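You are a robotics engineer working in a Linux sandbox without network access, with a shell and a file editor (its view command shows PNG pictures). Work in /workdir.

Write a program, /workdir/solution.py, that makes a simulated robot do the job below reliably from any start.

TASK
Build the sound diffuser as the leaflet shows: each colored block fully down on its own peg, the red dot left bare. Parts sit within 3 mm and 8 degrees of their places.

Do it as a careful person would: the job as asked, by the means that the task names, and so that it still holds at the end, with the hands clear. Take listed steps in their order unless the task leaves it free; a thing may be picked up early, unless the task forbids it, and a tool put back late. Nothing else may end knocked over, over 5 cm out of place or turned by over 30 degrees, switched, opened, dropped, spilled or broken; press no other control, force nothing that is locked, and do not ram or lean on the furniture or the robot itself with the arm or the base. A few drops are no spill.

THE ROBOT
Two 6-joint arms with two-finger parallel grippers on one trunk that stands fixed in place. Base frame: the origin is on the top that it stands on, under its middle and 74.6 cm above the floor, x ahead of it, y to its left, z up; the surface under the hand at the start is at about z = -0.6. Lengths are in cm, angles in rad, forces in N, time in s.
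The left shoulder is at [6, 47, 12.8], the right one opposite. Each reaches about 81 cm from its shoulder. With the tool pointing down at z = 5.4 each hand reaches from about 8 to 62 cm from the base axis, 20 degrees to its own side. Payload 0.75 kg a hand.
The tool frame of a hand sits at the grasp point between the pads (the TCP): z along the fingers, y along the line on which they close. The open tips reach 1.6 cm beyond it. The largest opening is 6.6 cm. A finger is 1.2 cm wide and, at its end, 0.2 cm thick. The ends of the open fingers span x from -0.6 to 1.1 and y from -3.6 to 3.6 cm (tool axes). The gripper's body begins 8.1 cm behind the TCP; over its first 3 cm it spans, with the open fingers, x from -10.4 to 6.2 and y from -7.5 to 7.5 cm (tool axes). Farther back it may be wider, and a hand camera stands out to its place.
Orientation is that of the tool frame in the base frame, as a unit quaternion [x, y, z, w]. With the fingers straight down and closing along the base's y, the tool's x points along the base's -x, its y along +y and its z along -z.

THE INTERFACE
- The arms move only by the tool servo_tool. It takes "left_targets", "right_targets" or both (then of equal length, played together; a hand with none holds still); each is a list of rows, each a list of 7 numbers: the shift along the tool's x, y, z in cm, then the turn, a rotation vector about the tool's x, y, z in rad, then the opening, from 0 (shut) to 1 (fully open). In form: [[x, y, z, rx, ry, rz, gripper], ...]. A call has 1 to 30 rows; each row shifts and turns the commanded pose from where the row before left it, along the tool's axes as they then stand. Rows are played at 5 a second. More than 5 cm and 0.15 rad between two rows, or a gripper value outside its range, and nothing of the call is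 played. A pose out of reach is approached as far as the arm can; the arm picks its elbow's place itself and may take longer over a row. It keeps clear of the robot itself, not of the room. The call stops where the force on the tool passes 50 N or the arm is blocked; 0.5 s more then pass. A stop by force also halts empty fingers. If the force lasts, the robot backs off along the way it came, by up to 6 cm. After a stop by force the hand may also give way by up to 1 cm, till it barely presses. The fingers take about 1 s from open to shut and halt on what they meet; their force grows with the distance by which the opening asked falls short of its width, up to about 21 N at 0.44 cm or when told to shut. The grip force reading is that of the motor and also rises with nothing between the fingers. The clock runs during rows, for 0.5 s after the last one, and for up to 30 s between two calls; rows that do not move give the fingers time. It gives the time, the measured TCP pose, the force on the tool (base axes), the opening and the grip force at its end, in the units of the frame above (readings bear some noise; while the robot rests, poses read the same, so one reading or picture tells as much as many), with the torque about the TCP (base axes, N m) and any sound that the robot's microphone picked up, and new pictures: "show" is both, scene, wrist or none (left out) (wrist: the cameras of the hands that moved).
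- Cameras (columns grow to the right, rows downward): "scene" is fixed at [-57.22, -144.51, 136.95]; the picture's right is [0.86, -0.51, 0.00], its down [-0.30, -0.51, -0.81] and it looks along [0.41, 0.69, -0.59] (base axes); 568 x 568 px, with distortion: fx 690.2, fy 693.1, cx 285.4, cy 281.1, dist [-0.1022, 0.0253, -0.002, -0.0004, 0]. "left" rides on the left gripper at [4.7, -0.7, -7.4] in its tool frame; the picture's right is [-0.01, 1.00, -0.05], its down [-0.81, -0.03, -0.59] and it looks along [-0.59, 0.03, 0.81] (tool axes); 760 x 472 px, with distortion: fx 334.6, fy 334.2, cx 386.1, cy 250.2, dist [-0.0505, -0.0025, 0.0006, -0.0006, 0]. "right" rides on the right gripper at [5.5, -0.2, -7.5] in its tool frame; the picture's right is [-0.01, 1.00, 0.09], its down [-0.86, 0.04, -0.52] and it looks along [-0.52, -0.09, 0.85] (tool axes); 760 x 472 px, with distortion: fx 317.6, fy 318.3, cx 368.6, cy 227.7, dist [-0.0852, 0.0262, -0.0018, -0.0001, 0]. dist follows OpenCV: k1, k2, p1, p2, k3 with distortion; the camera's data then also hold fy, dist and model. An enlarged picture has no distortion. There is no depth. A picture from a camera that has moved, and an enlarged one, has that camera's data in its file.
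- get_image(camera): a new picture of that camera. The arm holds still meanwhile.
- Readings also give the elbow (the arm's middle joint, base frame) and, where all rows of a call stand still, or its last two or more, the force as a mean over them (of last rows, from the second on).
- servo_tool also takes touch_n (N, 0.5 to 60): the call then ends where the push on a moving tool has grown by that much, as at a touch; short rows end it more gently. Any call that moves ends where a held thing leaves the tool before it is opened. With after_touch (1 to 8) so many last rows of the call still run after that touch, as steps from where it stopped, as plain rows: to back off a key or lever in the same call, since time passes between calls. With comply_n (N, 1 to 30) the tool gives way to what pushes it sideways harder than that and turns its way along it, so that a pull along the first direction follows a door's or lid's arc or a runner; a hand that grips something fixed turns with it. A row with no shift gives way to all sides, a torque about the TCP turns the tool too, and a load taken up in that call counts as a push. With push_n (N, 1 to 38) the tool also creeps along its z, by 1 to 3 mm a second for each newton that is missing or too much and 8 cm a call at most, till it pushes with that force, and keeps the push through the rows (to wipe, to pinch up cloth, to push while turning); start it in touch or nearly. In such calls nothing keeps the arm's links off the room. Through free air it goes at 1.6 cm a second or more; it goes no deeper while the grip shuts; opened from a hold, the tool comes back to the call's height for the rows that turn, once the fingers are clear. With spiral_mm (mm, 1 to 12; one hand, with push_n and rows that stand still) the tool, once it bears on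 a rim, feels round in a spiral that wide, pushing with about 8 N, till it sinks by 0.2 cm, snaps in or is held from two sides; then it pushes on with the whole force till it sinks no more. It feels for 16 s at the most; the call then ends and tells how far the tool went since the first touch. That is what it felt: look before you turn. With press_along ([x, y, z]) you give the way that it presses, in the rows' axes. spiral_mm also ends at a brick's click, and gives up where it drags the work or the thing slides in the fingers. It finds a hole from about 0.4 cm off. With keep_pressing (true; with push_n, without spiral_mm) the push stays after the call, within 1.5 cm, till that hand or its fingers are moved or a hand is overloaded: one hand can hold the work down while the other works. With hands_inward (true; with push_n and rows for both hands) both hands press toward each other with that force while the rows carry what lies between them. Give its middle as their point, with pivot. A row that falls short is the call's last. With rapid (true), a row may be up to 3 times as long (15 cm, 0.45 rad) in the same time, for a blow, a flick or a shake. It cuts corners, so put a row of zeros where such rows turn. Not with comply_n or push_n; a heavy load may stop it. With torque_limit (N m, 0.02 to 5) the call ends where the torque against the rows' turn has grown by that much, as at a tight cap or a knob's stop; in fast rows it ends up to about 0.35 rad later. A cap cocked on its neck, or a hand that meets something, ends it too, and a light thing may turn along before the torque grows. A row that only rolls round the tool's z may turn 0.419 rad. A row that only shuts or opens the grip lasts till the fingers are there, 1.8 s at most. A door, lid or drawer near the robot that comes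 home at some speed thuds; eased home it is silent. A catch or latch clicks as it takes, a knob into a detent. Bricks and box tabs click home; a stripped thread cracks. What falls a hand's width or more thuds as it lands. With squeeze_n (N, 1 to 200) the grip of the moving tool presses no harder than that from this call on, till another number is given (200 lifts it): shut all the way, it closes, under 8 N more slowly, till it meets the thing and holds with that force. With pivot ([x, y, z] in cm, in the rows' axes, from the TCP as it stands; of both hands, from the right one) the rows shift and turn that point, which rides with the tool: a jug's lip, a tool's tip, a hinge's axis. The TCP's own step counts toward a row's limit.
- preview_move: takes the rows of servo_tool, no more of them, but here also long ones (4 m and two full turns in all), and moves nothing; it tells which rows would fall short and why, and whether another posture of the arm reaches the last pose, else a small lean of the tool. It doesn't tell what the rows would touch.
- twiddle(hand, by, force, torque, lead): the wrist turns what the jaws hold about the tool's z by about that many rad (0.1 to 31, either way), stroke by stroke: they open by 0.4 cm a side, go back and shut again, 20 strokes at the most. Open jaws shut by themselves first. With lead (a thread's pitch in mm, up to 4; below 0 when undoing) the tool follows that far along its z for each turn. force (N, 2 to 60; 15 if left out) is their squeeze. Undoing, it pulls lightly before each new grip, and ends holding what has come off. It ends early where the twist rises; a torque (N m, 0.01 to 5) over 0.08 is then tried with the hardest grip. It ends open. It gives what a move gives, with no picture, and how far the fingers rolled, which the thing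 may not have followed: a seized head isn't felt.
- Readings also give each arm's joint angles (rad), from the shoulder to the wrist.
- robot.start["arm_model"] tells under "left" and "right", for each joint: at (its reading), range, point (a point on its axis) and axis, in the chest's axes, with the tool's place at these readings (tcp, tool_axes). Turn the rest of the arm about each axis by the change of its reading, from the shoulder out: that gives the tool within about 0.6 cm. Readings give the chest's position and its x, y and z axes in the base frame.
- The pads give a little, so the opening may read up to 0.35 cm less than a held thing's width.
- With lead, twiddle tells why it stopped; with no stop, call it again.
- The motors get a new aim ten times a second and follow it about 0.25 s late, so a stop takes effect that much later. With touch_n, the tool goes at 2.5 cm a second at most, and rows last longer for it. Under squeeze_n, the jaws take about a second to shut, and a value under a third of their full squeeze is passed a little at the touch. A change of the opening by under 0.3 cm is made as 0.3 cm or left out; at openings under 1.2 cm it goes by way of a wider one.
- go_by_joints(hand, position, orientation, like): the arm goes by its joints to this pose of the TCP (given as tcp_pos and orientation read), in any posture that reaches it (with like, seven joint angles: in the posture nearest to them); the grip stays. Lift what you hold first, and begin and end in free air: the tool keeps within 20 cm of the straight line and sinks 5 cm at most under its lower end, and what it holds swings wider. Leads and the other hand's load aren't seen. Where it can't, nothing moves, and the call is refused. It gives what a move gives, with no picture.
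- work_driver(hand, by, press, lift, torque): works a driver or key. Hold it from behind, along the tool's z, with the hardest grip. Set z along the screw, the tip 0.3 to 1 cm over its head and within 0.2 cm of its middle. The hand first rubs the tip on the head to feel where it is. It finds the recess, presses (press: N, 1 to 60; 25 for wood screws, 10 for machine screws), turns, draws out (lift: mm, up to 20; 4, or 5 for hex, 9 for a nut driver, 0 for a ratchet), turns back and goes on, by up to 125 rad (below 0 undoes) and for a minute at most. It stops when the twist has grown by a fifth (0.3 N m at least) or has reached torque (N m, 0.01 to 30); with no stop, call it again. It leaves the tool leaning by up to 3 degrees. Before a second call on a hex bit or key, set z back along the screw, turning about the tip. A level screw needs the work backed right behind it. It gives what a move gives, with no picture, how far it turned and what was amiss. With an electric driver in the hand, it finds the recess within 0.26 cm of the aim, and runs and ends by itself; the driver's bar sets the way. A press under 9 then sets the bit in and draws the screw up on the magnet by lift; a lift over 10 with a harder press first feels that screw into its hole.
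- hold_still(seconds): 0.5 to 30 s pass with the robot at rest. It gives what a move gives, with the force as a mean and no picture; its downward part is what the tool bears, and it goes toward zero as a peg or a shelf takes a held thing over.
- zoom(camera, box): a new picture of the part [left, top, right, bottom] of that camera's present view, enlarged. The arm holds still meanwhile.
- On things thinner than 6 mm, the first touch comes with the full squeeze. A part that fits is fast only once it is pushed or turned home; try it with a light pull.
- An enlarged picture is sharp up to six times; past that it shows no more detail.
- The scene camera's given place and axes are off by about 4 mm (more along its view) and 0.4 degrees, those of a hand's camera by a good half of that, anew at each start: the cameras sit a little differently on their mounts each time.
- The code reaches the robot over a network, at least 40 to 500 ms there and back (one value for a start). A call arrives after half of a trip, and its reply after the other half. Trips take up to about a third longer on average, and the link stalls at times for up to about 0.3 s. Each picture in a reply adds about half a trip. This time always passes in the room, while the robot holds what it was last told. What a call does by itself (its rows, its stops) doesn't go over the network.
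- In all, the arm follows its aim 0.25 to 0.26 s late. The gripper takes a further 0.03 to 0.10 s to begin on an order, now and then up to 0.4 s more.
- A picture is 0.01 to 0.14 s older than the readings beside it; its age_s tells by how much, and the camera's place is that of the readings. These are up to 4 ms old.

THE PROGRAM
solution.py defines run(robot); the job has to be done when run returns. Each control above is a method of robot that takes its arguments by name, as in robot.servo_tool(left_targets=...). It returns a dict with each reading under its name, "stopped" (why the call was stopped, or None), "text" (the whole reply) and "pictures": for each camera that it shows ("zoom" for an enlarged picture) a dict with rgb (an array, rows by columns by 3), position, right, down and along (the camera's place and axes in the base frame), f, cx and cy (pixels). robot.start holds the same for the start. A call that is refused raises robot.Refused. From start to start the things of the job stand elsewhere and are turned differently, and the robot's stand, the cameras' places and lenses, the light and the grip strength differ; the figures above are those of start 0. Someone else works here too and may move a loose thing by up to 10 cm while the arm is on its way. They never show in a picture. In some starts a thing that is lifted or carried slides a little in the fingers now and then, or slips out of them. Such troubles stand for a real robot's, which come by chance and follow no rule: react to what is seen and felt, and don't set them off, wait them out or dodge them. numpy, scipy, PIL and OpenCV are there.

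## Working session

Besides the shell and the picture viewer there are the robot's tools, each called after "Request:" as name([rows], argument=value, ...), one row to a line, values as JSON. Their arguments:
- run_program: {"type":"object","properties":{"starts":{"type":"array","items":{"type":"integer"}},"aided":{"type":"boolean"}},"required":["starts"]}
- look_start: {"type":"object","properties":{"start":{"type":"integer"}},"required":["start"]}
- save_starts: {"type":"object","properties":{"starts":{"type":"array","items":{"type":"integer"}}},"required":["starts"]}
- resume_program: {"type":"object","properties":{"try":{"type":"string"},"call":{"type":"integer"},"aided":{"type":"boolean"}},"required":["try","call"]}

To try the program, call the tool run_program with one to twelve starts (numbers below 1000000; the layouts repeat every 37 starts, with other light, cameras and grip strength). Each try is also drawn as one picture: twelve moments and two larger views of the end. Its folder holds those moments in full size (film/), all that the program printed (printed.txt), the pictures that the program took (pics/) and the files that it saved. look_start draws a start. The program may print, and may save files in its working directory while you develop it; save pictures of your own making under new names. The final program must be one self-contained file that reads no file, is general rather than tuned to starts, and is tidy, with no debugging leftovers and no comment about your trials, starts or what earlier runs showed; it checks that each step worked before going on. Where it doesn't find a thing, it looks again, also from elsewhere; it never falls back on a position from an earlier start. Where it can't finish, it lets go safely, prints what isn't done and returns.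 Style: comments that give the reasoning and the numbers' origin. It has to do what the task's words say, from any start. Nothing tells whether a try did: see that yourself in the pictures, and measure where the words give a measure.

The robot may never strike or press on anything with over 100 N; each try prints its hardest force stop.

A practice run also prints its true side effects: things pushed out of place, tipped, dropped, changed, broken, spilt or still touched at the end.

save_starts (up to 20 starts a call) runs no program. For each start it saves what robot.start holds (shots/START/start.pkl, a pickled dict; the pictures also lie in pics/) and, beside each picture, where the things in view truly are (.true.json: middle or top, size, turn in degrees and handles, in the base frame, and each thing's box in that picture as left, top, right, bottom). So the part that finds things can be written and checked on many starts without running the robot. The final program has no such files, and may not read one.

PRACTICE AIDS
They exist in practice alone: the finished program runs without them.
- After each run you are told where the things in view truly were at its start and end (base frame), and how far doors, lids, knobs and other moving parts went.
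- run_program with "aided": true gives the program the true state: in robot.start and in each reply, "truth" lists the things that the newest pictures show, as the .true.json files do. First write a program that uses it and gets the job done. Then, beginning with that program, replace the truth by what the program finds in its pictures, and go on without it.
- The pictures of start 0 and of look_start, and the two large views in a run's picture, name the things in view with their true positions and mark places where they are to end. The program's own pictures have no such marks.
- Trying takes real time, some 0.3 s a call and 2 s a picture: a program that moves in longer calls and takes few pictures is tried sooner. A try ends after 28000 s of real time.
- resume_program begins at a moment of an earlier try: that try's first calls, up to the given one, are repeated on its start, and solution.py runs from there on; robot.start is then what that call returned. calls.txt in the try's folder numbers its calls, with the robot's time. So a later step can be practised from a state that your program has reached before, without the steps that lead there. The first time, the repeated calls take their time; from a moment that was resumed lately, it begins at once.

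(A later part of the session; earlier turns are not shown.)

```bash
cd /workdir && cp -r src tmp/src_026 && wc -l src/*.py && cat src/70_job.py
```

```text
     9 src/00_head.py
    53 src/10_geometry.py
   185 src/20_shapes.py
   288 src/30_view.py
   159 src/35_fit.py
   187 src/40_find.py
   176 src/45_survey.py
   213 src/47_track.py
   207 src/50_arm.py
   225 src/55_room.py
   188 src/60_plan.py
   373 src/70_job.py
   105 src/90_debug.py
  2368 total
# ---------------------------------------------------------------- the job

# Points of the table that each hand looks at in turn. The views overlap and cover all that the arms reach.
SURVEY = ([(54, 38), (36, 40), (14, 38), (6, 16), (18, 22), (20, 6), (32, 18), (38, 8), (50, 20)],
          [(60, -16), (46, -18), (30, -20), (10, -20), (10, -4), (30, -4), (46, -4), (62, 0)])
SEARCH = list(itertools.product((16, 46), (-20, 8, 36)))     # where to look for a block that has gone missing


class GiveUp(Exception):
    """The job cannot be carried further."""


class Job:
    def __init__(self, robot):
        self.arms = [Arm(robot, side) for side in ("left", "right")]
        self.world, self.plan = None, {}
        self.focus = np.zeros(3)       # where the work was last going on
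        self.aim = None                # the tool pose that the present step leads to

    # ---- looking

    def survey(self):
        """Map the table and read the leaflet, looking again from other places if either fails."""
        def swing_to(T):
            stopped = arm.drive.follow(swing(arm.linkage, arm.drive.reading, T))
            if stopped:           # a picture from where the hand has got to serves as well
                print("While looking round:", stopped)

        for arm in self.arms:
            swing_to(arm.above(arm.tool, arm.rest[2, 3]))
            swing_to(arm.rest)
        views = []
        for aside in ((0, 0), (5, -4), (-4, 5)):
            for arm, targets in zip(self.arms, SURVEY):
                own = []
                for target in targets:
                    swing_to(arm.viewpoint(np.add(target, aside)))
                    own.append(arm.eye.view())
                swing_to(arm.rest)
                if arm.eye.white is None:
                    arm.eye.set_up(own)
                for view in own:
                    view.prepare()
                views += own
            world, placed = map_table(views)
            leaflet = world and read_leaflet(world, placed)
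            if leaflet:
                self.world, (self.plan, sheet) = world, leaflet
                world.fixtures = [sheet] + STANDS + walls(world, sheet)
                world.clutter = map_clutter(world, placed)
                return
        raise GiveUp("the leaflet's chart could not be read" if world else "the panel was not found")

    def look(self, arm):
        """Take a picture, and fit to it the block in the hand, the hand's pose and the things around."""
        view = arm.eye.view()
        view.prepare()
        if self.has_lost_block(arm):
            raise Mishap("the block is no longer in the fingers")
        if arm.load:
            share, hold = fit_hold(view, arm.load.kind, arm.expected_hold, self.world.scale)
            arm.hold_is_sure = share > 0.5
            if arm.hold_is_sure:
                arm.hold = hold
                # Weak fits that each began at the last one would add up their errors.
                if shows_side(arm.eye, hold, self.world.scale) or slid_by(arm.expected_hold, hold, 0.2):
                    arm.expected_hold = hold
            arm.load.T = view.tool @ arm.hold
        locate(self.world, view, ((1.2, 0), (1.2, 2), (2, 0)))
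        if arm.load:
            arm.load.T = view.tool @ arm.hold
        return view

    def confirm(self, view, bodies):
        """Make sure that the bodies are where they should be, by the share of their edges that the view shows.

        A cream block in the hand's shadow may show only half of them. So may the panel's grid if it is one peg off.
        """
        # Any other block that has clearly gone from its place may now stand in the way.
        others = [([block], 0.2) for block in self.world.in_state("loose") if not self.world.setbacks]
        for group, least in [(bodies, 0.4 if bodies[0].kind == "cream" else 0.55)] + others:
            count, share = agreement(self.world, view, group)
            if count > 20 and share < least:
                self.focus = group[0].T[:3, 3]
                raise Mishap(f"{group[0].name} is not where it was")

    def look_at(self, target, merit):
        """Look from the best camera place by merit(places). A hand that holds a block does the looking itself."""
        arms = [arm for arm in self.arms if arm.load] or self.arms
        _, T, arm = max(((*arm.vantage(self.world, target, merit), arm) for arm in arms),
                        key=lambda option: option[0] - 0.2 * option[2].resting)
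        if T is None:
            return []
        self.use(arm)
        arm.travel(self.world, T)
        if not arm.load:
            arm.drive.set_opening(FULL_OPENING)
        return [self.look(arm)]

    def take_stock(self):
        """Find out anew where things are: round the last place of work and, while any is missing, farther off."""
        def novelty(cameras):
            apart = [norm(cameras - view.camera[:3, 3], axis=1) for view in views[-5:]]
            return np.min([np.full(len(cameras), 25)] + apart, axis=0) / 25 + unit(cameras - target)[:, 2]

        world, views = self.world, []
        for arm in self.arms:
            self.has_lost_block(arm)
        farther = sorted(SEARCH, key=lambda place: norm(place - self.focus[:2]))
        for place in [self.focus, self.focus, world.panel.T[:3, 3]] + farther:
            target, earlier = np.r_[place[:2], world.table + 3], len(views)
            for _ in range(3):
                views += self.look_at(target, novelty)
            if len(views) > earlier:
                check_panel(world, views[earlier:])
                revise(world, views[-6:], target, self.plan)
                self.recheck_seats(views[earlier:])
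                if not any(world.missing(colour) for colour in COUNT):
                    break
        for block in world.in_state("askew"):
            for _ in range(3):
                if not block.hole_known:
                    target = block.middle(world.scale)
                    views += self.look_at(target, lambda cameras: 4 * end_in_sight(world, block, cameras) + novelty(cameras))
                    find_hole(world, views[-6:], block)

    def recheck_seats(self, views):
        """Later work may have tilted a block on its peg. One that shows well enough and can be got at is pressed again."""
        world = self.world
        for block in world.in_state("seated"):
            before = block.T
            fit_on_peg(world, views, block)
            (count, share), (aside, high) = edges_found(views, [block], world.bodies(), world.scale), seating_error(world, block)
            wrong = count > 35 and share > 0.8 and max(aside, high - 0.05) > leeway(block) + 0.04
            if wrong and pressing_pose(world, self.arms, block)[0]:
                block.state = "proud"
            else:
                block.T = before

    # ---- handling

    def use(self, arm):
        """The arms work in turn: the other one gets out of the way."""
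        for other in self.arms:
            if other is not arm and not other.resting:
                other.travel(self.world, other.rest)

    def has_lost_block(self, arm):
        """The jaws shut further once a block has slipped out. Where it went, only pictures can tell."""
        width = BLOCK * self.world.scale
        lost = arm.load is not None and arm.drive.width < width - 0.7
        if lost:
            self.world.blocks.remove(arm.load)
            self.focus, arm.load = arm.tool[:3, 3], None
            arm.drive.set_opening(width + FINGER_GAP)
        return lost

    def take(self, move):
        arm, block, world = move.arm, move.block, self.world
        turn, self.focus = inverse(block.T) @ move.start, block.middle(world.scale)
        # The hand comes down in the plane of its jaws.
        way = unit(UP - move.start[2, 1] * move.start[:3, 1])

        def grasp(rise=0.0):
            return shift(*rise * way) @ block.T @ turn @ inverse(move.hold)

        self.aim = grasp()
        self.use(arm)
        # Things may have been moved: look from above the tallest of them, and again from just over the block.
        arm.travel(world, arm.above(grasp(3.5), max(grasp(7)[2, 3], world.table + 15)))
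        opening = opening_for(move.hold, world.scale) - block.hemmed_in * FINGER_GAP / 2
        arm.drive.set_opening(opening)
        self.confirm(self.look(arm), [block])
        arm.settle(grasp(3.5), 0.4)
        self.confirm(self.look(arm), [block])
        arm.settle(grasp(3.5), 0.2)
        arm.settle(grasp(), 0.2)
        arm.drive.set_opening(0)
        # The pads give by up to 0.35 cm. Across its short axis a cream block is 0.5 cm narrower.
        if not BLOCK * world.scale - 0.42 < arm.drive.width < opening - 0.4:
            arm.drive.set_opening(opening)
            world.blocks.remove(block)
            raise Mishap(f"the fingers have not got hold of {block.name}")
        arm.load, arm.has_missed = block, False
        arm.hold = arm.expected_hold = inverse(arm.tool) @ block.T @ turn
        block.state, block.hemmed_in = "held", False
        arm.go(shift(*1.5 * way) @ arm.tool)
        self.look(arm)

    def let_go(self, arm, T, cell=None):
        block, arm.load = arm.load, None
        block.T, block.cell, block.state = T, cell, "proud" if cell else "loose" if T[2, 2] > 0.95 else "askew"
        arm.drive.set_opening(opening_for(arm.hold, self.world.scale))
        arm.go(shift(z=3.5) @ arm.tool)

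    def set_down(self, move):
        """Put the held block on the table."""
        arm = move.arm
        arm.travel(self.world, shift(z=2.5) @ move.goal @ inverse(arm.hold))
        # The last aim lies a little too low, so that the block surely bears on the table when it is let go.
        for rise in (0.8, -0.25):
            self.look(arm)
            if has_slid(move):
                return
            try:
                arm.go(shift(z=rise) @ move.goal @ inverse(arm.hold), speed=3.0)
            except Mishap:        # it has touched down early
                break
        self.let_go(arm, move.goal)

    def offset(self, move):
        """How the held block lies against its seat, from a new picture."""
        world = self.world
        self.confirm(self.look(move.arm), [world.panel] + world.in_state("seated"))
        return difference(move.block.T, world.seat(move.cell, move.goal))

    def line_up(self, move, rise):
        """Bring the held block to that height over its seat, by pictures that show both. False if it has slid."""
        arm, world = move.arm, self.world
        for _ in range(5):
            arm.settle(shift(z=rise) @ world.seat(move.cell, move.goal) @ inverse(arm.hold), 0.08, speed=5.0)
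            off = self.offset(move) - np.r_[rise * UP, 0, 0, 0]
            if has_slid(move):
                return False
            # The peg's chamfer takes up about 2.5 mm; half of that is left for the way down.
            if norm(off[:2]) < 0.13 and abs(off[2]) < 0.35 and norm(off[3:]) < 0.025:
                break
        if norm(off[:2]) > 0.25 or norm(off[3:]) > 0.05:
            raise Mishap("the block could not be lined up")
        return True

    def insert(self, move):
        """Push the held block home on its peg."""
        arm, world = move.arm, self.world
        entry, peg = entry_height(world, move.cell), PEG_HEIGHT * world.scale

        def tool_at(rise):
            return shift(z=rise) @ world.seat(move.cell, move.goal) @ inverse(arm.hold)

        arm.travel(world, tool_at(entry + 1))
        self.offset(move)
        # The gap to its neighbours is 3 mm, so it is lined up above each one's top.
        if has_slid(move) or not all(self.line_up(move, rise) for rise in np.arange(entry, peg + 2, -2.5 * world.scale)):
            return
        for _ in range(3):
            if not self.line_up(move, peg + 0.6):
                return
            arm.go(tool_at(peg - 0.45), speed=2.5)
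            self.look(arm)
            off = difference(move.block.T, world.seat(move.cell, move.goal))
            # Once the peg is in the hole there is no way back: the panel would come up with the block.
            if off[2] < peg - 0.25 or (norm(off[:2]) < 0.25 and norm(off[3:]) < 0.06):
                break
        else:
            raise Mishap("the hole has missed the peg")
        # A hole that has found the peg slides over its 2 mm chamfer with next to no force.
        felt_home = arm.push_down(tool_at(0), 10, 24, gate=peg - 0.13)
        self.let_go(arm, world.seat(move.cell, move.goal), move.cell)
        self.check_seat(arm, move.block, felt_home)

    def press(self, block):
        """Press on the top of a block that the grip alone did not get home. A push fit takes 28 N at most."""
        world, self.focus = self.world, block.T[:3, 3]
        block.presses += 1
        arm, T = pressing_pose(world, self.arms, block)
        if not arm:
            raise Mishap(f"no hand can get at {block.name} to press it down")
        top = HEIGHT[block.kind] * world.scale * UP
        off = apply(block.T, top) - apply(world.seat(block.cell), top)
        self.aim = T
        self.use(arm)
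        arm.drive.set_opening(0)
        arm.travel(world, shift(*off + 2 * UP) @ T)
        arm.settle(shift(*off + 0.4 * UP) @ T, 0.15, speed=3.0)
        felt_home = arm.push_down(T, 27, 33, off[:2])
        arm.go(shift(z=max(2, entry_height(world, block.cell) - top[2])) @ arm.tool)
        arm.drive.set_opening(FULL_OPENING)
        self.check_seat(arm, block, felt_home)

    def check_seat(self, arm, block, felt_home):
        """Measure how a block sits on its peg, and count it as seated if it is fully down and upright."""
        world = self.world
        if not fit_on_peg(world, [self.look(arm)], block):
            world.blocks.remove(block)
            raise Mishap("the block has not stayed on its peg")
        aside, high = seating_error(world, block)
        # The picture gives the height only to about 1 mm, so a firm stop that the hand has felt counts as well.
        if max(aside, high - 0.05 * felt_home) < leeway(block):
            block.T, block.state, world.setbacks = world.seat(block.cell, block.T), "seated", []
        elif block.presses > 1 and high > 0.8 * PEG_HEIGHT:
            block.state, block.cell, block.presses, block.hole_known = "askew", None, 0, False
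            raise Mishap("the block does not go onto its peg")
        else:
            place_block(world, block, self.plan)

    # ---- the whole

    def open_cells(self, colour):
        filled = [block.cell for block in self.world.in_state("seated")]
        return [cell for cell in PEG_CELLS if self.plan[cell] == colour and cell not in filled]

    def unfinished(self):
        """The colours that still have a peg to be filled, in the leaflet's order."""
        return [colour for colour in HEIGHT if self.open_cells(colour)]

    def step(self):
        """Do the next thing: bring on the block in the hand, press one that stands proud, or fetch another."""
        world, colour = self.world, self.unfinished()[0]
        holder = next((arm for arm in self.arms if arm.load), None)
        blocks = [block for block in world.in_state("loose", "askew") if block.kind == colour]
        if holder:
            move = onward_move(world, holder, self.open_cells(colour) if holder.load.kind == colour else [])
        elif world.in_state("proud"):
            return self.press(world.in_state("proud")[0])
        elif blocks:
            move = next_move(world, self.arms, blocks, self.open_cells(colour))
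        else:
            raise Mishap(f"one of the {colour} blocks is missing")
        if not move.arm:
            raise Mishap(f"there is no way to get any {colour} block to its peg")
        if not holder:
            self.take(move)
        if not has_slid(move):
            self.focus, self.aim = move.goal[:3, 3], move.goal @ inverse(move.hold)
            (self.insert if move.cell else self.set_down)(move)

    def build(self):
        self.survey()
        world, self.focus = self.world, self.world.panel.T[:3, 3]
        in_doubt = any(world.missing(colour) for colour in COUNT)
        for _ in range(8 * len(PEG_CELLS)):
            try:
                self.aim = None
                if in_doubt or not self.unfinished():      # the finished work, too, is looked over once more
                    self.take_stock()
                if not self.unfinished():
                    return
                in_doubt = False
                self.step()
            except Mishap as mishap:
                in_doubt = True
                world.setbacks.append(self.aim)
                if len(world.setbacks) > 9:
                    raise GiveUp(mishap) from None
                print("Looking again:", mishap)
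        raise GiveUp("too many steps were needed")

    def withdraw(self):
        """Put down what is still held, and take both hands away."""
        for arm in self.arms:
            for _ in range(4):
                try:
                    if arm.load and not self.has_lost_block(arm):
                        move = onward_move(self.world, arm, [])
                        if move.arm:
                            self.set_down(move)
                    elif not arm.resting:
                        arm.travel(self.world, arm.rest)
                except Mishap as mishap:
                    print("While withdrawing:", mishap)


def run(robot):
    job = Job(robot)
    try:
        job.build()
        print("The diffuser is built.")
    except (GiveUp, robot.Refused) as reason:
        print("Not finished:", reason)
        for colour in job.unfinished() if job.world else COUNT:
            print(f"Not every {colour} block is down on its peg.")
    if job.world:
        job.withdraw()
```

```bash
cd /workdir && cat src/60_plan.py src/50_arm.py
```

```text
# ---------------------------------------------------------------- choosing grips

# One block carried by one arm: its pose in the tool's axes, where it starts and ends, and the peg there, if any.
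Move = namedtuple("Move", "cost arm block hold start goal cell")
NO_MOVE = Move(np.inf, *[None] * 6)
QUARTERS = np.array([pose(quarter * np.pi / 2 * UP) for quarter in range(4)])
DETOUR = 9.0                       # the cost at which setting a block down on the way is the better choice


def grip_at(height, lean):
    """A block's pose in tool axes when the pads are that high on it and the tool leans by so many degrees."""
    return inverse(pose(DOWNWARD, height * UP) @ pose((0, np.radians(lean), 0)) @ pose(at=-PADS))


def holds(block, scale):
    """Ways to hold a block between two of its sides, as its poses in tool axes, and what each costs.

    The tool leans about the closing line. At 10 degrees the camera sees a side of the block and the pegs around.
    Near 30 degrees it is straight over the block and sees only its top; leaning the other way hides the pegs.
    """
    height, ways = HEIGHT[block.kind] * scale, []
    for lean in range(-40, 51, 10) if block.T[2, 2] > 0.95 else range(-175, 180, 15):
        cost = np.interp(lean, (-90, -40, 0, 10, 20, 30, 50, 90), (1, 4, 0.2, 0, 0.3, 1, 1.6, 1))
        # Neighbours on the panel are 2.3 cm lower at least, which leaves room for the shallower grip.
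        for depth in (1.5, 2.2) if abs(lean) < 60 else (height / 2, height - 1.8):
            ways.append((grip_at(height - depth, lean), cost + 0.3 * (depth < 2)))
        # A block that is hemmed in is taken by a corner, or across its edges: friction holds it even so.
        for z in (0.55, height / 2, height - 0.55) if block.hemmed_in else ():
            ways += [(grip_at(z, lean) @ shift(x=way * (BLOCK / 2 * scale - 0.55)), cost + 5) for way in (-1, 0, 1)]
            ways += [(grip_at(z, lean) @ pose(turn * UP), cost + 5 + 12 * abs(turn)) for turn in (-0.4, -0.2, 0.2, 0.4)]
    return tuple(np.array(part) for part in zip(*ways))


def station_costs(world, arm, T, grips, rise, ignore, narrower=0.0):
    """For each grip and quarter turn, the cost of having a block at T and `rise` above it; infinite if impossible."""
    tools = (T @ QUARTERS @ np.linalg.inv(grips)[:, None]).reshape(-1, 4, 4)
    margin = np.minimum(*(arm.linkage.margin(shift(z=z) @ tools, arm.eye.offsets) for z in (0, rise)))
    openings = np.repeat(np.maximum(opening_for(grips, world.scale) - narrower, 0), 4).round(1)
    costs = np.full(len(tools), np.inf)
    for opening in set(openings[margin > 0.05]):
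        fit = (margin > 0.05) & (openings == opening)
        known, clutter = clearances(world, arm.linkage, tools[fit], hand_points(opening), ignore)
        costs[fit] = (np.where(known > 0.1, 4 * np.maximum(1.2 - known, 0) ** 2, np.inf)
                      + clutter + 10 * np.maximum(0.25 - margin[fit], 0))
    # Poses like those at which something went wrong cost more, and after the third time they are left alone.
    failures = sum((np.exp(-np.square((tools - aim) * (2.5, 2.5, 2.5, 0.4)).sum((1, 2)))
                    for aim in world.setbacks if aim is not None), np.zeros(len(tools)))
    return (costs + np.where(failures < 2.2, 2 * failures ** 2, np.inf)).reshape(-1, 4)


def entry_height(world, cell):
    """How high over its seat a block has to come in to pass over the pegs and its neighbours."""
    neighbours = [HEIGHT[block.kind] for block in world.in_state("seated") if abs(np.subtract(block.cell, cell)).max() == 1]
    return max(neighbours, default=PEG_HEIGHT) * world.scale + 0.8


def best_moves(world, arms, block, goals, ignore=()):
    """For each goal (pose, peg or None), the cheapest Move that takes the block there in one grip."""
    grips, grip_costs = holds(block, world.scale)
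    moves, ignore = [NO_MOVE] * len(goals), [block, *ignore]
    slopes = abs((block.T @ QUARTERS @ np.linalg.inv(grips)[:, None])[..., 2, 1])
    for arm in arms:
        taking = station_costs(world, arm, block.T, grips, 4.5, ignore, block.hemmed_in * FINGER_GAP / 2)
        taking += np.where(slopes < 0.75, 12 * slopes ** 2, np.inf)       # level jaws come down past it most easily
        taking += grip_costs[:, None]
        usable = np.isfinite(taking.min(1))
        for i, (goal, cell) in enumerate(goals if usable.any() else []):
            rise = entry_height(world, cell) + 1 if cell else 4.5
            putting = station_costs(world, arm, goal, grips[usable], rise, ignore)
            costs = taking[usable].min(1) + putting.min(1)
            if cell:
                costs[~is_square(grips[usable])] = np.inf
            k = costs.argmin()
            if costs[k] < moves[i].cost:
                moves[i] = Move(costs[k], arm, block, grips[usable][k], block.T @ QUARTERS[taking[usable][k].argmin()],
                                goal @ QUARTERS[putting[k].argmin()], cell)
    return moves


def free_places(world, block, count=8):
    """Places on the table with room for that block and the fingers, the nearest to both arms first."""
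    places = np.moveaxis(np.mgrid[10:52:2, -24:44:2, 0:1], 0, -1).reshape(-1, 3) + (world.table + 3) * UP
    room, chosen = world.room(places, [body for body in world.bodies() if body is not block]), []
    for i in np.argsort(norm((places[:, :2] - (22, 0)) * (0.6, 1), axis=1) - 3 * np.minimum(room, 8)):
        if room[i] > 4.5 and all(norm(places[i] - other) > 5 for other, _ in chosen):
            chosen.append((places[i], room[i]))
    return [(place - 3 * UP, room) for place, room in chosen[:count]]


def resting_poses(world, block, least_upright):
    """Poses in which the block can be set down on the table: upright (1), lying (0) or upside down (-1)."""
    half, poses = block.box(world.scale)[1], []
    for place, room in free_places(world, block):
        attitudes = [(turn, tip, half[2]) for turn in (0, np.pi / 4) for tip in (0, np.pi)]
        if room > half[2] + 2:
            attitudes += [(turn, np.pi / 2, half[0]) for turn in np.arange(6) * np.pi / 3]
        poses += [pose(turn * UP, place + z * UP) @ pose((0, tip, 0)) @ shift(z=-half[2]) for turn, tip, z in attitudes]
    return [T for T in poses if T[2, 2] > least_upright - 0.5]


def detour(world, arms, block, seats):
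    """A Move that sets the block down where, and how, it is nearer to getting onto one of the seats."""
    options = []
    goals = [(goal, None) for goal in resting_poses(world, block, block.T[2, 2] - 0.3 * block.hemmed_in)]
    for move in best_moves(world, arms, block, goals):
        if move.arm:
            upright = [(pose(at=move.goal[:3, 3] * (1, 1, 0) + world.table * UP), None)] if move.goal[2, 2] < 0.5 else []
            onward = min(then.cost + (0 if then.cell else 2.5 * DETOUR)
                         for then in best_moves(world, arms, Body(block.kind, move.goal), seats + upright, [block]))
            if move.goal[2, 2] > block.T[2, 2] + 0.4 or block.hemmed_in:       # that is progress in itself
                onward = min(onward, (3 - move.goal[2, 2]) * DETOUR)
            options.append(move._replace(cost=move.cost + onward))
    return min(options, key=lambda move: move.cost, default=NO_MOVE)


def make_way(world, arms, block):
    """A Move that takes the nearest loose neighbour away from a block that the hand can't get at."""
    def distance(point):
        return norm((point - block.middle(world.scale))[:2])

    others = [other for other in world.in_state("loose", "askew") if 0 < distance(other.middle(world.scale)) < 15]
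    for other in sorted(others, key=lambda other: distance(other.middle(world.scale)) - other.middle(world.scale)[2]):
        goals = [(pose(at=place), None) for place, _ in free_places(world, other, 16) if distance(place) > 16]
        move = min(best_moves(world, arms, other, goals), key=lambda move: move.cost, default=NO_MOVE)
        if move.arm:
            return move
    return NO_MOVE


def next_move(world, arms, blocks, cells):
    """What to do next to get these blocks of one colour onto those pegs."""
    seats = [(world.seat(cell), cell) for cell in cells]
    for stray in world.in_state("askew"):         # a block of a later colour that has fallen onto the panel
        if stray not in blocks and box_distance(stray.middle(world.scale) * (1, 1, 0), *world.panel.box(world.scale)) < 2:
            move = detour(world, arms, stray, seats)
            if move.arm:
                return move
    table = [best_moves(world, arms, block, seats) for block in blocks]
    # Blocks and pegs are paired all at once, so that no block is left with a peg that its arm can't reach.
    pairings = ([row[i] for row, i in zip(table, order)] for order in itertools.permutations(range(len(cells))))
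    moves = min(pairings, key=lambda moves: sum(min(move.cost, 2 * DETOUR) for move in moves))
    # A block that lies askew may be in the others' way, so it goes first.
    for block, move in sorted(zip(blocks, moves), key=lambda pair: (pair[0].state != "askew", pair[1].cost)):
        if move.cost > DETOUR:
            other = detour(world, arms, block, seats)
            move = other if other.cost + 4 < move.cost else move
        if move.arm:
            return move
    move = min((make_way(world, arms, block) for block in blocks), key=lambda move: move.cost)
    if move.arm or all(block.hemmed_in for block in blocks):
        return move
    for block in blocks:
        block.hemmed_in = True
    return next_move(world, arms, blocks, cells)


def onward_move(world, arm, cells):
    """Where to take the block that an arm already holds: onto one of the pegs, or else back to the table."""
    seats = [(world.seat(cell), cell) for cell in cells if is_square(arm.hold) and arm.hold_is_sure and not arm.has_missed]
    for goals in (seats, [(goal, None) for goal in resting_poses(world, arm.load, -1)]):
        moves = []
        for goal, cell in goals:
            rise = entry_height(world, cell) + 1 if cell else 4.5
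            costs = station_costs(world, arm, goal, arm.hold[None], rise, [arm.load])[0] + DETOUR * (1 - goal[2, 2])
            moves.append(Move(costs.min(), arm, arm.load, arm.hold, arm.load.T, goal @ QUARTERS[costs.argmin()], cell))
        move = min(moves, key=lambda move: move.cost, default=NO_MOVE)
        if move.cost < np.inf:
            return move
    return NO_MOVE


def has_slid(move):
    """Whether the block has shifted so far in the fingers that the rest of the move has to be planned anew."""
    return slid_by(move.hold, move.arm.hold, 0.7) or (move.cell is not None and not move.arm.hold_is_sure)


def pressing_pose(world, arms, block):
    """The arm, and the tool's pose, that put the shut finger tips on the top of a block when that is fully down."""
    leans, seat, best = np.arange(-50, 51, 10), world.seat(block.cell), (np.inf, None, None)
    # Shut, the tips reach a millimetre farther; leaning, they touch with a corner.
    grips = np.array([grip_at(HEIGHT[block.kind] * world.scale + 0.1 + 0.5 * abs(np.sin(np.radians(lean))), lean)
                      for lean in leans])
    for arm in arms:
        costs = station_costs(world, arm, seat, grips, 4, [block], FULL_OPENING) + abs(leans[:, None] - 10) / 20
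        k, quarter = np.unravel_index(costs.argmin(), costs.shape)
        if costs.min() < best[0]:
            best = costs.min(), arm, seat @ QUARTERS[quarter] @ inverse(grips[k])
    return best[1:]
# ---------------------------------------------------------------- the arms

class Linkage:
    """Closed-form kinematics of one arm, with the lengths and ranges of its arm_model.

    Joints: waist azimuth, upper arm from the vertical, elbow bend, forearm roll, wrist bend, tool roll.
    """

    def __init__(self, model, chest):
        point, at = np.array(model["point"]), model["at"]
        self.shoulder = point[1] + chest
        upper, fore = point[3] - point[1], point[5] - point[3]
        self.upper, self.fore, self.hand = norm(upper), norm(fore), norm(model["tcp"] - point[5])
        # The upper arm is cranked, so its line is offset against the shoulder and elbow readings.
        self.crank = at[3] - np.arccos(unit(upper) @ unit(fore))
        self.limits = np.array(model["range"])[[0, 1, 3, 4, 5, 6]] + self.crank * np.c_[[0, 1, -1, 0, 0, 0]]
        # The upper arm stays over its own base plate. A straight elbow or wrist is singular, so both stay bent.
        self.limits[[1, 2, 4], 0] = -0.35, 0.15, 0.15

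    def joints(self, T):
        """Joint angles for one tool pose or a stack of them (a straight elbow if out of reach)."""
        wrist = T[..., :3, 3] - self.hand * T[..., :3, 2] - self.shoulder
        span, a, b = norm(wrist, axis=-1), self.upper, self.fore
        waist = np.arctan2(wrist[..., 1], wrist[..., 0])
        elbow = np.arccos(np.clip((span ** 2 - a * a - b * b) / (2 * a * b), -1, 1))
        upper = np.arccos(wrist[..., 2] / span) - np.arctan2(b * np.sin(elbow), a + b * np.cos(elbow))
        forearm = Rotation.from_euler("ZY", np.stack([waist, upper + elbow], -1)).as_matrix()
        M = np.swapaxes(forearm, -1, -2) @ T[..., :3, :3]
        return np.stack([waist, upper, elbow, np.arctan2(M[..., 1, 2], M[..., 0, 2]),
                         np.arccos(np.clip(M[..., 2, 2], -1, 1)), np.arctan2(M[..., 2, 1], -M[..., 2, 0])], -1)

    def _frames(self, q):
        steps = [pose(q[0] * UP, self.shoulder), pose((0, q[1], 0)), pose((0, q[2], 0), self.upper * UP),
                 pose(q[3] * UP, self.fore * UP), pose((0, q[4], 0)), pose(q[5] * UP, self.hand * UP)]
        return np.array(list(itertools.accumulate(steps, np.matmul)))

    def tool(self, q):
        return self._frames(q)[-1]

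    def axes(self, q):
        """Each joint's axis, and a point on it."""
        frames = self._frames(q)
        return frames[np.arange(6), :3, [2, 1, 1, 2, 1, 2]], frames[:, :3, 3]

    def spine(self, T):
        """Points along the forearm and the outer half of the upper arm, for a stack of tool poses."""
        waist, upper = self.joints(T)[:, :2].T
        elbow = self.shoulder + self.upper * np.c_[np.sin(upper) * np.cos(waist), np.sin(upper) * np.sin(waist), np.cos(upper)]
        wrist = T[:, :3, 3] - self.hand * T[:, :3, 2]
        return np.hstack([np.linspace(wrist, elbow, 10, axis=1), np.linspace(elbow, self.shoulder, 9, axis=1)[:, 1:5]])

    def margin(self, T, offsets=0.0):
        """Angle by which the joint nearest to a limit stays inside it."""
        q = wrap(self.joints(T) - offsets)
        # The plate is narrow, and a wall may stand beside it: outwards, the crank may lean 0.17 rad (5 cm) at most.
        sideways = 0.17 - (q[..., 1] - self.crank) * np.sin(q[..., 0]) * np.sign(self.shoulder[1])
        return np.minimum(np.minimum(q - self.limits[:, 0], self.limits[:, 1] - q).min(-1), sideways)


class Drive:
    """Moves one arm along tool poses as the motors read them, making up for joint friction.

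    A joint sticks until its command leads it by a dead band, so whenever a joint has to reverse,
    its command is first thrown across that band.
    """

    STIFFNESS = np.array([45, 240, 210, 60, 32, 10]) * 100   # N cm/rad: the motors' torque against their lag

    def __init__(self, robot, side):
        self.robot, self.side = robot, side
        self.linkage = Linkage(robot.start["arm_model"][side], robot.start["chest position"])
        self.band = np.array([2.0, 14.0, 5.0, 1.5, 2.0, 2.0]) * 1e-3   # rad; first guess, refined in follow()
        self.heading = np.zeros(6)                                    # way each joint was last driven
        self.grip = 1.0
        self._read(robot.start)
        self._assume_free()

    def _read(self, reply):
        self.reply = reply
        self.reading = pose(Rotation.from_quat(reply[self.side + "_orientation"]).as_matrix(),
                            reply[self.side + "_tcp_pos"])
        self.width, self.upthrust = reply[self.side + "_grip_width"], reply[self.side + "_force"][2]

    def _burden(self, q):
        """Each joint's friction against that at 45 cm reach. The shoulder's grows with the weight that it bears."""
        reach = self.linkage.upper * np.sin(q[1]) + self.linkage.fore * np.sin(q[1] + q[2])
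        return np.array([1, reach / 45, 1, 1, 1, 1])

    def _free_lead(self, q):
        """By how much the commands lead the joints in free air: the dead band, and the shoulder's sag."""
        return self._burden(q) * (self.band * self.heading - (0, 0.009, 0, 0, 0, 0))

    def _assume_free(self):
        """The robot's own command can't be read, but in free air it follows from the reading."""
        q = self.linkage.joints(self.reading)
        self.command = self.linkage.tool(q + self._free_lead(q))

    def _strain(self):
        """By how much more the commands lead than they would in free air."""
        q = self.linkage.joints(self.reading)
        return wrap(self.linkage.joints(self.command) - q) - self._free_lead(q)

    def _send(self, commands, rest):
        """Play one command a row, then rest for some rows. Returns why the robot stopped early, or None."""
        rows = []
        for command in commands:
            step = difference(command, self.command)
            parts = int(max(norm(step[:3]) / 4.9, norm(step[3:]) / 0.145)) + 1   # a row's limits
            for _ in range(parts):
                rows.append([*(step.reshape(2, 3) @ self.command[:3, :3] / parts).ravel().tolist(), self.grip])
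                self.command = moved(self.command, step / parts)
        rows += [[0.0] * 6 + [self.grip]] * rest
        for i in range(0, len(rows), 30):
            self._read(self.robot.servo_tool(**{self.side + "_targets": rows[i:i + 30]}))
            if self.reply["stopped"]:
                # A stop puts the robot's command where the tool is.
                self.command, self.heading = self.reading, np.zeros(6)
                return self.reply["stopped"]
        return None

    def set_opening(self, opening):
        grip = float(np.clip(opening / FULL_OPENING, 0, 1))
        if grip != self.grip:
            self.grip = grip
            self._send([], 2)

    def follow(self, path):
        """Go through the readings, one a row. Returns what kept the arm from getting to the last, or None."""
        self._assume_free()
        start, heading = self.reading, self.heading.copy()
        first = self.linkage.joints(start)
        extreme, commands = first.copy(), []
        for q in self.linkage.joints(np.array(path)):
            # The motors move in steps of 1.5 mrad, so a smaller reversal is not worth a throw.
            going = (abs(q - extreme) > 1.5e-3) | ((q - extreme) * self.heading > 0)
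            self.heading[going], extreme[going] = np.sign(q - extreme)[going], q[going]
            commands.append(self.linkage.tool(q + self._free_lead(q)))
        stopped = self._send(commands, 1)
        if stopped:
            return stopped
        way, miss = difference(path[-1], start)[:3], difference(self.reading, path[-1])[:3]
        # Friction and sag leave a few millimetres, and 3 % of a long way. More means that something is in the way.
        landed = way[2] < 0 and miss[2] > 0.9 + 0.05 * norm(way) and self.upthrust > 0
        if landed or norm(miss) > 2.5 + 0.03 * norm(way):
            self.relax()
            return "the arm was held up"
        if norm(way) < 6:         # each joint that was clearly reversed has measured its dead band
            reversed_ = (self.heading * heading < 0) & (abs(extreme - first) > 4e-3)
            self.band = np.clip(self.band + 0.06 * reversed_ * np.clip(self._strain() * self.heading, -0.01, 0.01), 0, 0.025)
        return None

    def _give(self):
        """How far each joint yields for each newton with which the finger tips press down."""
        axes, origins = self.linkage.axes(self.linkage.joints(self.reading))
        return -np.cross(axes, apply(self.reading, PADS) - origins)[:, 2] / self.STIFFNESS

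    def bear_down(self, aim, force):
        """Press harder by that force, and steer towards the reading `aim`.

        Each joint is given its own share of the load. A command that merely lies lower would make
        the soft arm stretch out and drag the panel along.
        """
        q = self.linkage.joints(moved(self.reading, 0.6 * difference(aim, self.reading)))
        return self._send([self.linkage.tool(q + self._free_lead(q) + self._strain() + force * self._give())], 0)

    def pressing(self):
        """The downward force that the joints' strain amounts to; it is steadier than the force reading."""
        weighted = self._give() * self.STIFFNESS
        return self._strain() @ weighted / (self._give() @ weighted)

    def relax(self):
        """Take the load off, unless the robot has already given way by itself."""
        if self.pressing() < 25 or self.upthrust > 0.3 * self.pressing():
            q = self.linkage.joints(self.reading)
            self._send([self.linkage.tool(q + self._free_lead(q) + share * self._strain()) for share in (0.6, 0.3, 0)], 0)


def easing(rows):
    """Fractions of the way, row by row, for a move that would take `rows` rows at its top speed."""
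    n = int(np.ceil(rows + min(3 * rows, 2) + 1e-9))
    speed = np.minimum(np.minimum(np.arange(n) + 1.5, np.arange(n, 0, -1) - 0.4) / 2.5, 1)
    return np.cumsum(speed) / speed.sum()


def straight(A, B, speed=10.0):
    """Poses along the straight line from A to B; speed in cm/s at five rows a second."""
    step = difference(B, A)
    return [moved(A, f * step) for f in easing(max(norm(step[:3]) * 5 / speed, norm(step[3:]) / 0.12))]


def swing(linkage, A, B, turning=(0, 1), speed=17.0):
    """Poses from A to B round the shoulder. The tool turns on the given part of the way, within its joint's range."""
    def polar(T):
        q, out = linkage.joints(T), T[:3, 3] - linkage.shoulder
        azimuth = np.arctan2(out[1], out[0])
        return np.r_[azimuth, norm(out[:2]), out[2], T[:3, 2] @ pose(azimuth * UP)[:3, :3], q[5]]

    def at(v):
        z = unit(v[3:6])
        y = unit(np.cross(z, [-1, 0, 0]))
        T = pose(v[0] * UP, linkage.shoulder) @ pose(np.c_[np.cross(y, z), y, z], (v[1], 0, v[2]))
        return T @ pose((v[6] - linkage.joints(T)[5]) * UP)

    a, b = polar(A), polar(B)
    turn = abs(b[6] - a[6]) + abs(b[0] - a[0]) / 2 + norm(b[3:6] - a[3:6])
    rows = max(norm(B[:3, 3] - A[:3, 3]) * 5 / speed, turn / 0.12 / np.ptp(turning))
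    return [at(a + np.repeat([f, np.interp(f, turning, (0, 1))], (3, 4)) * (b - a)) for f in easing(rows)]
```

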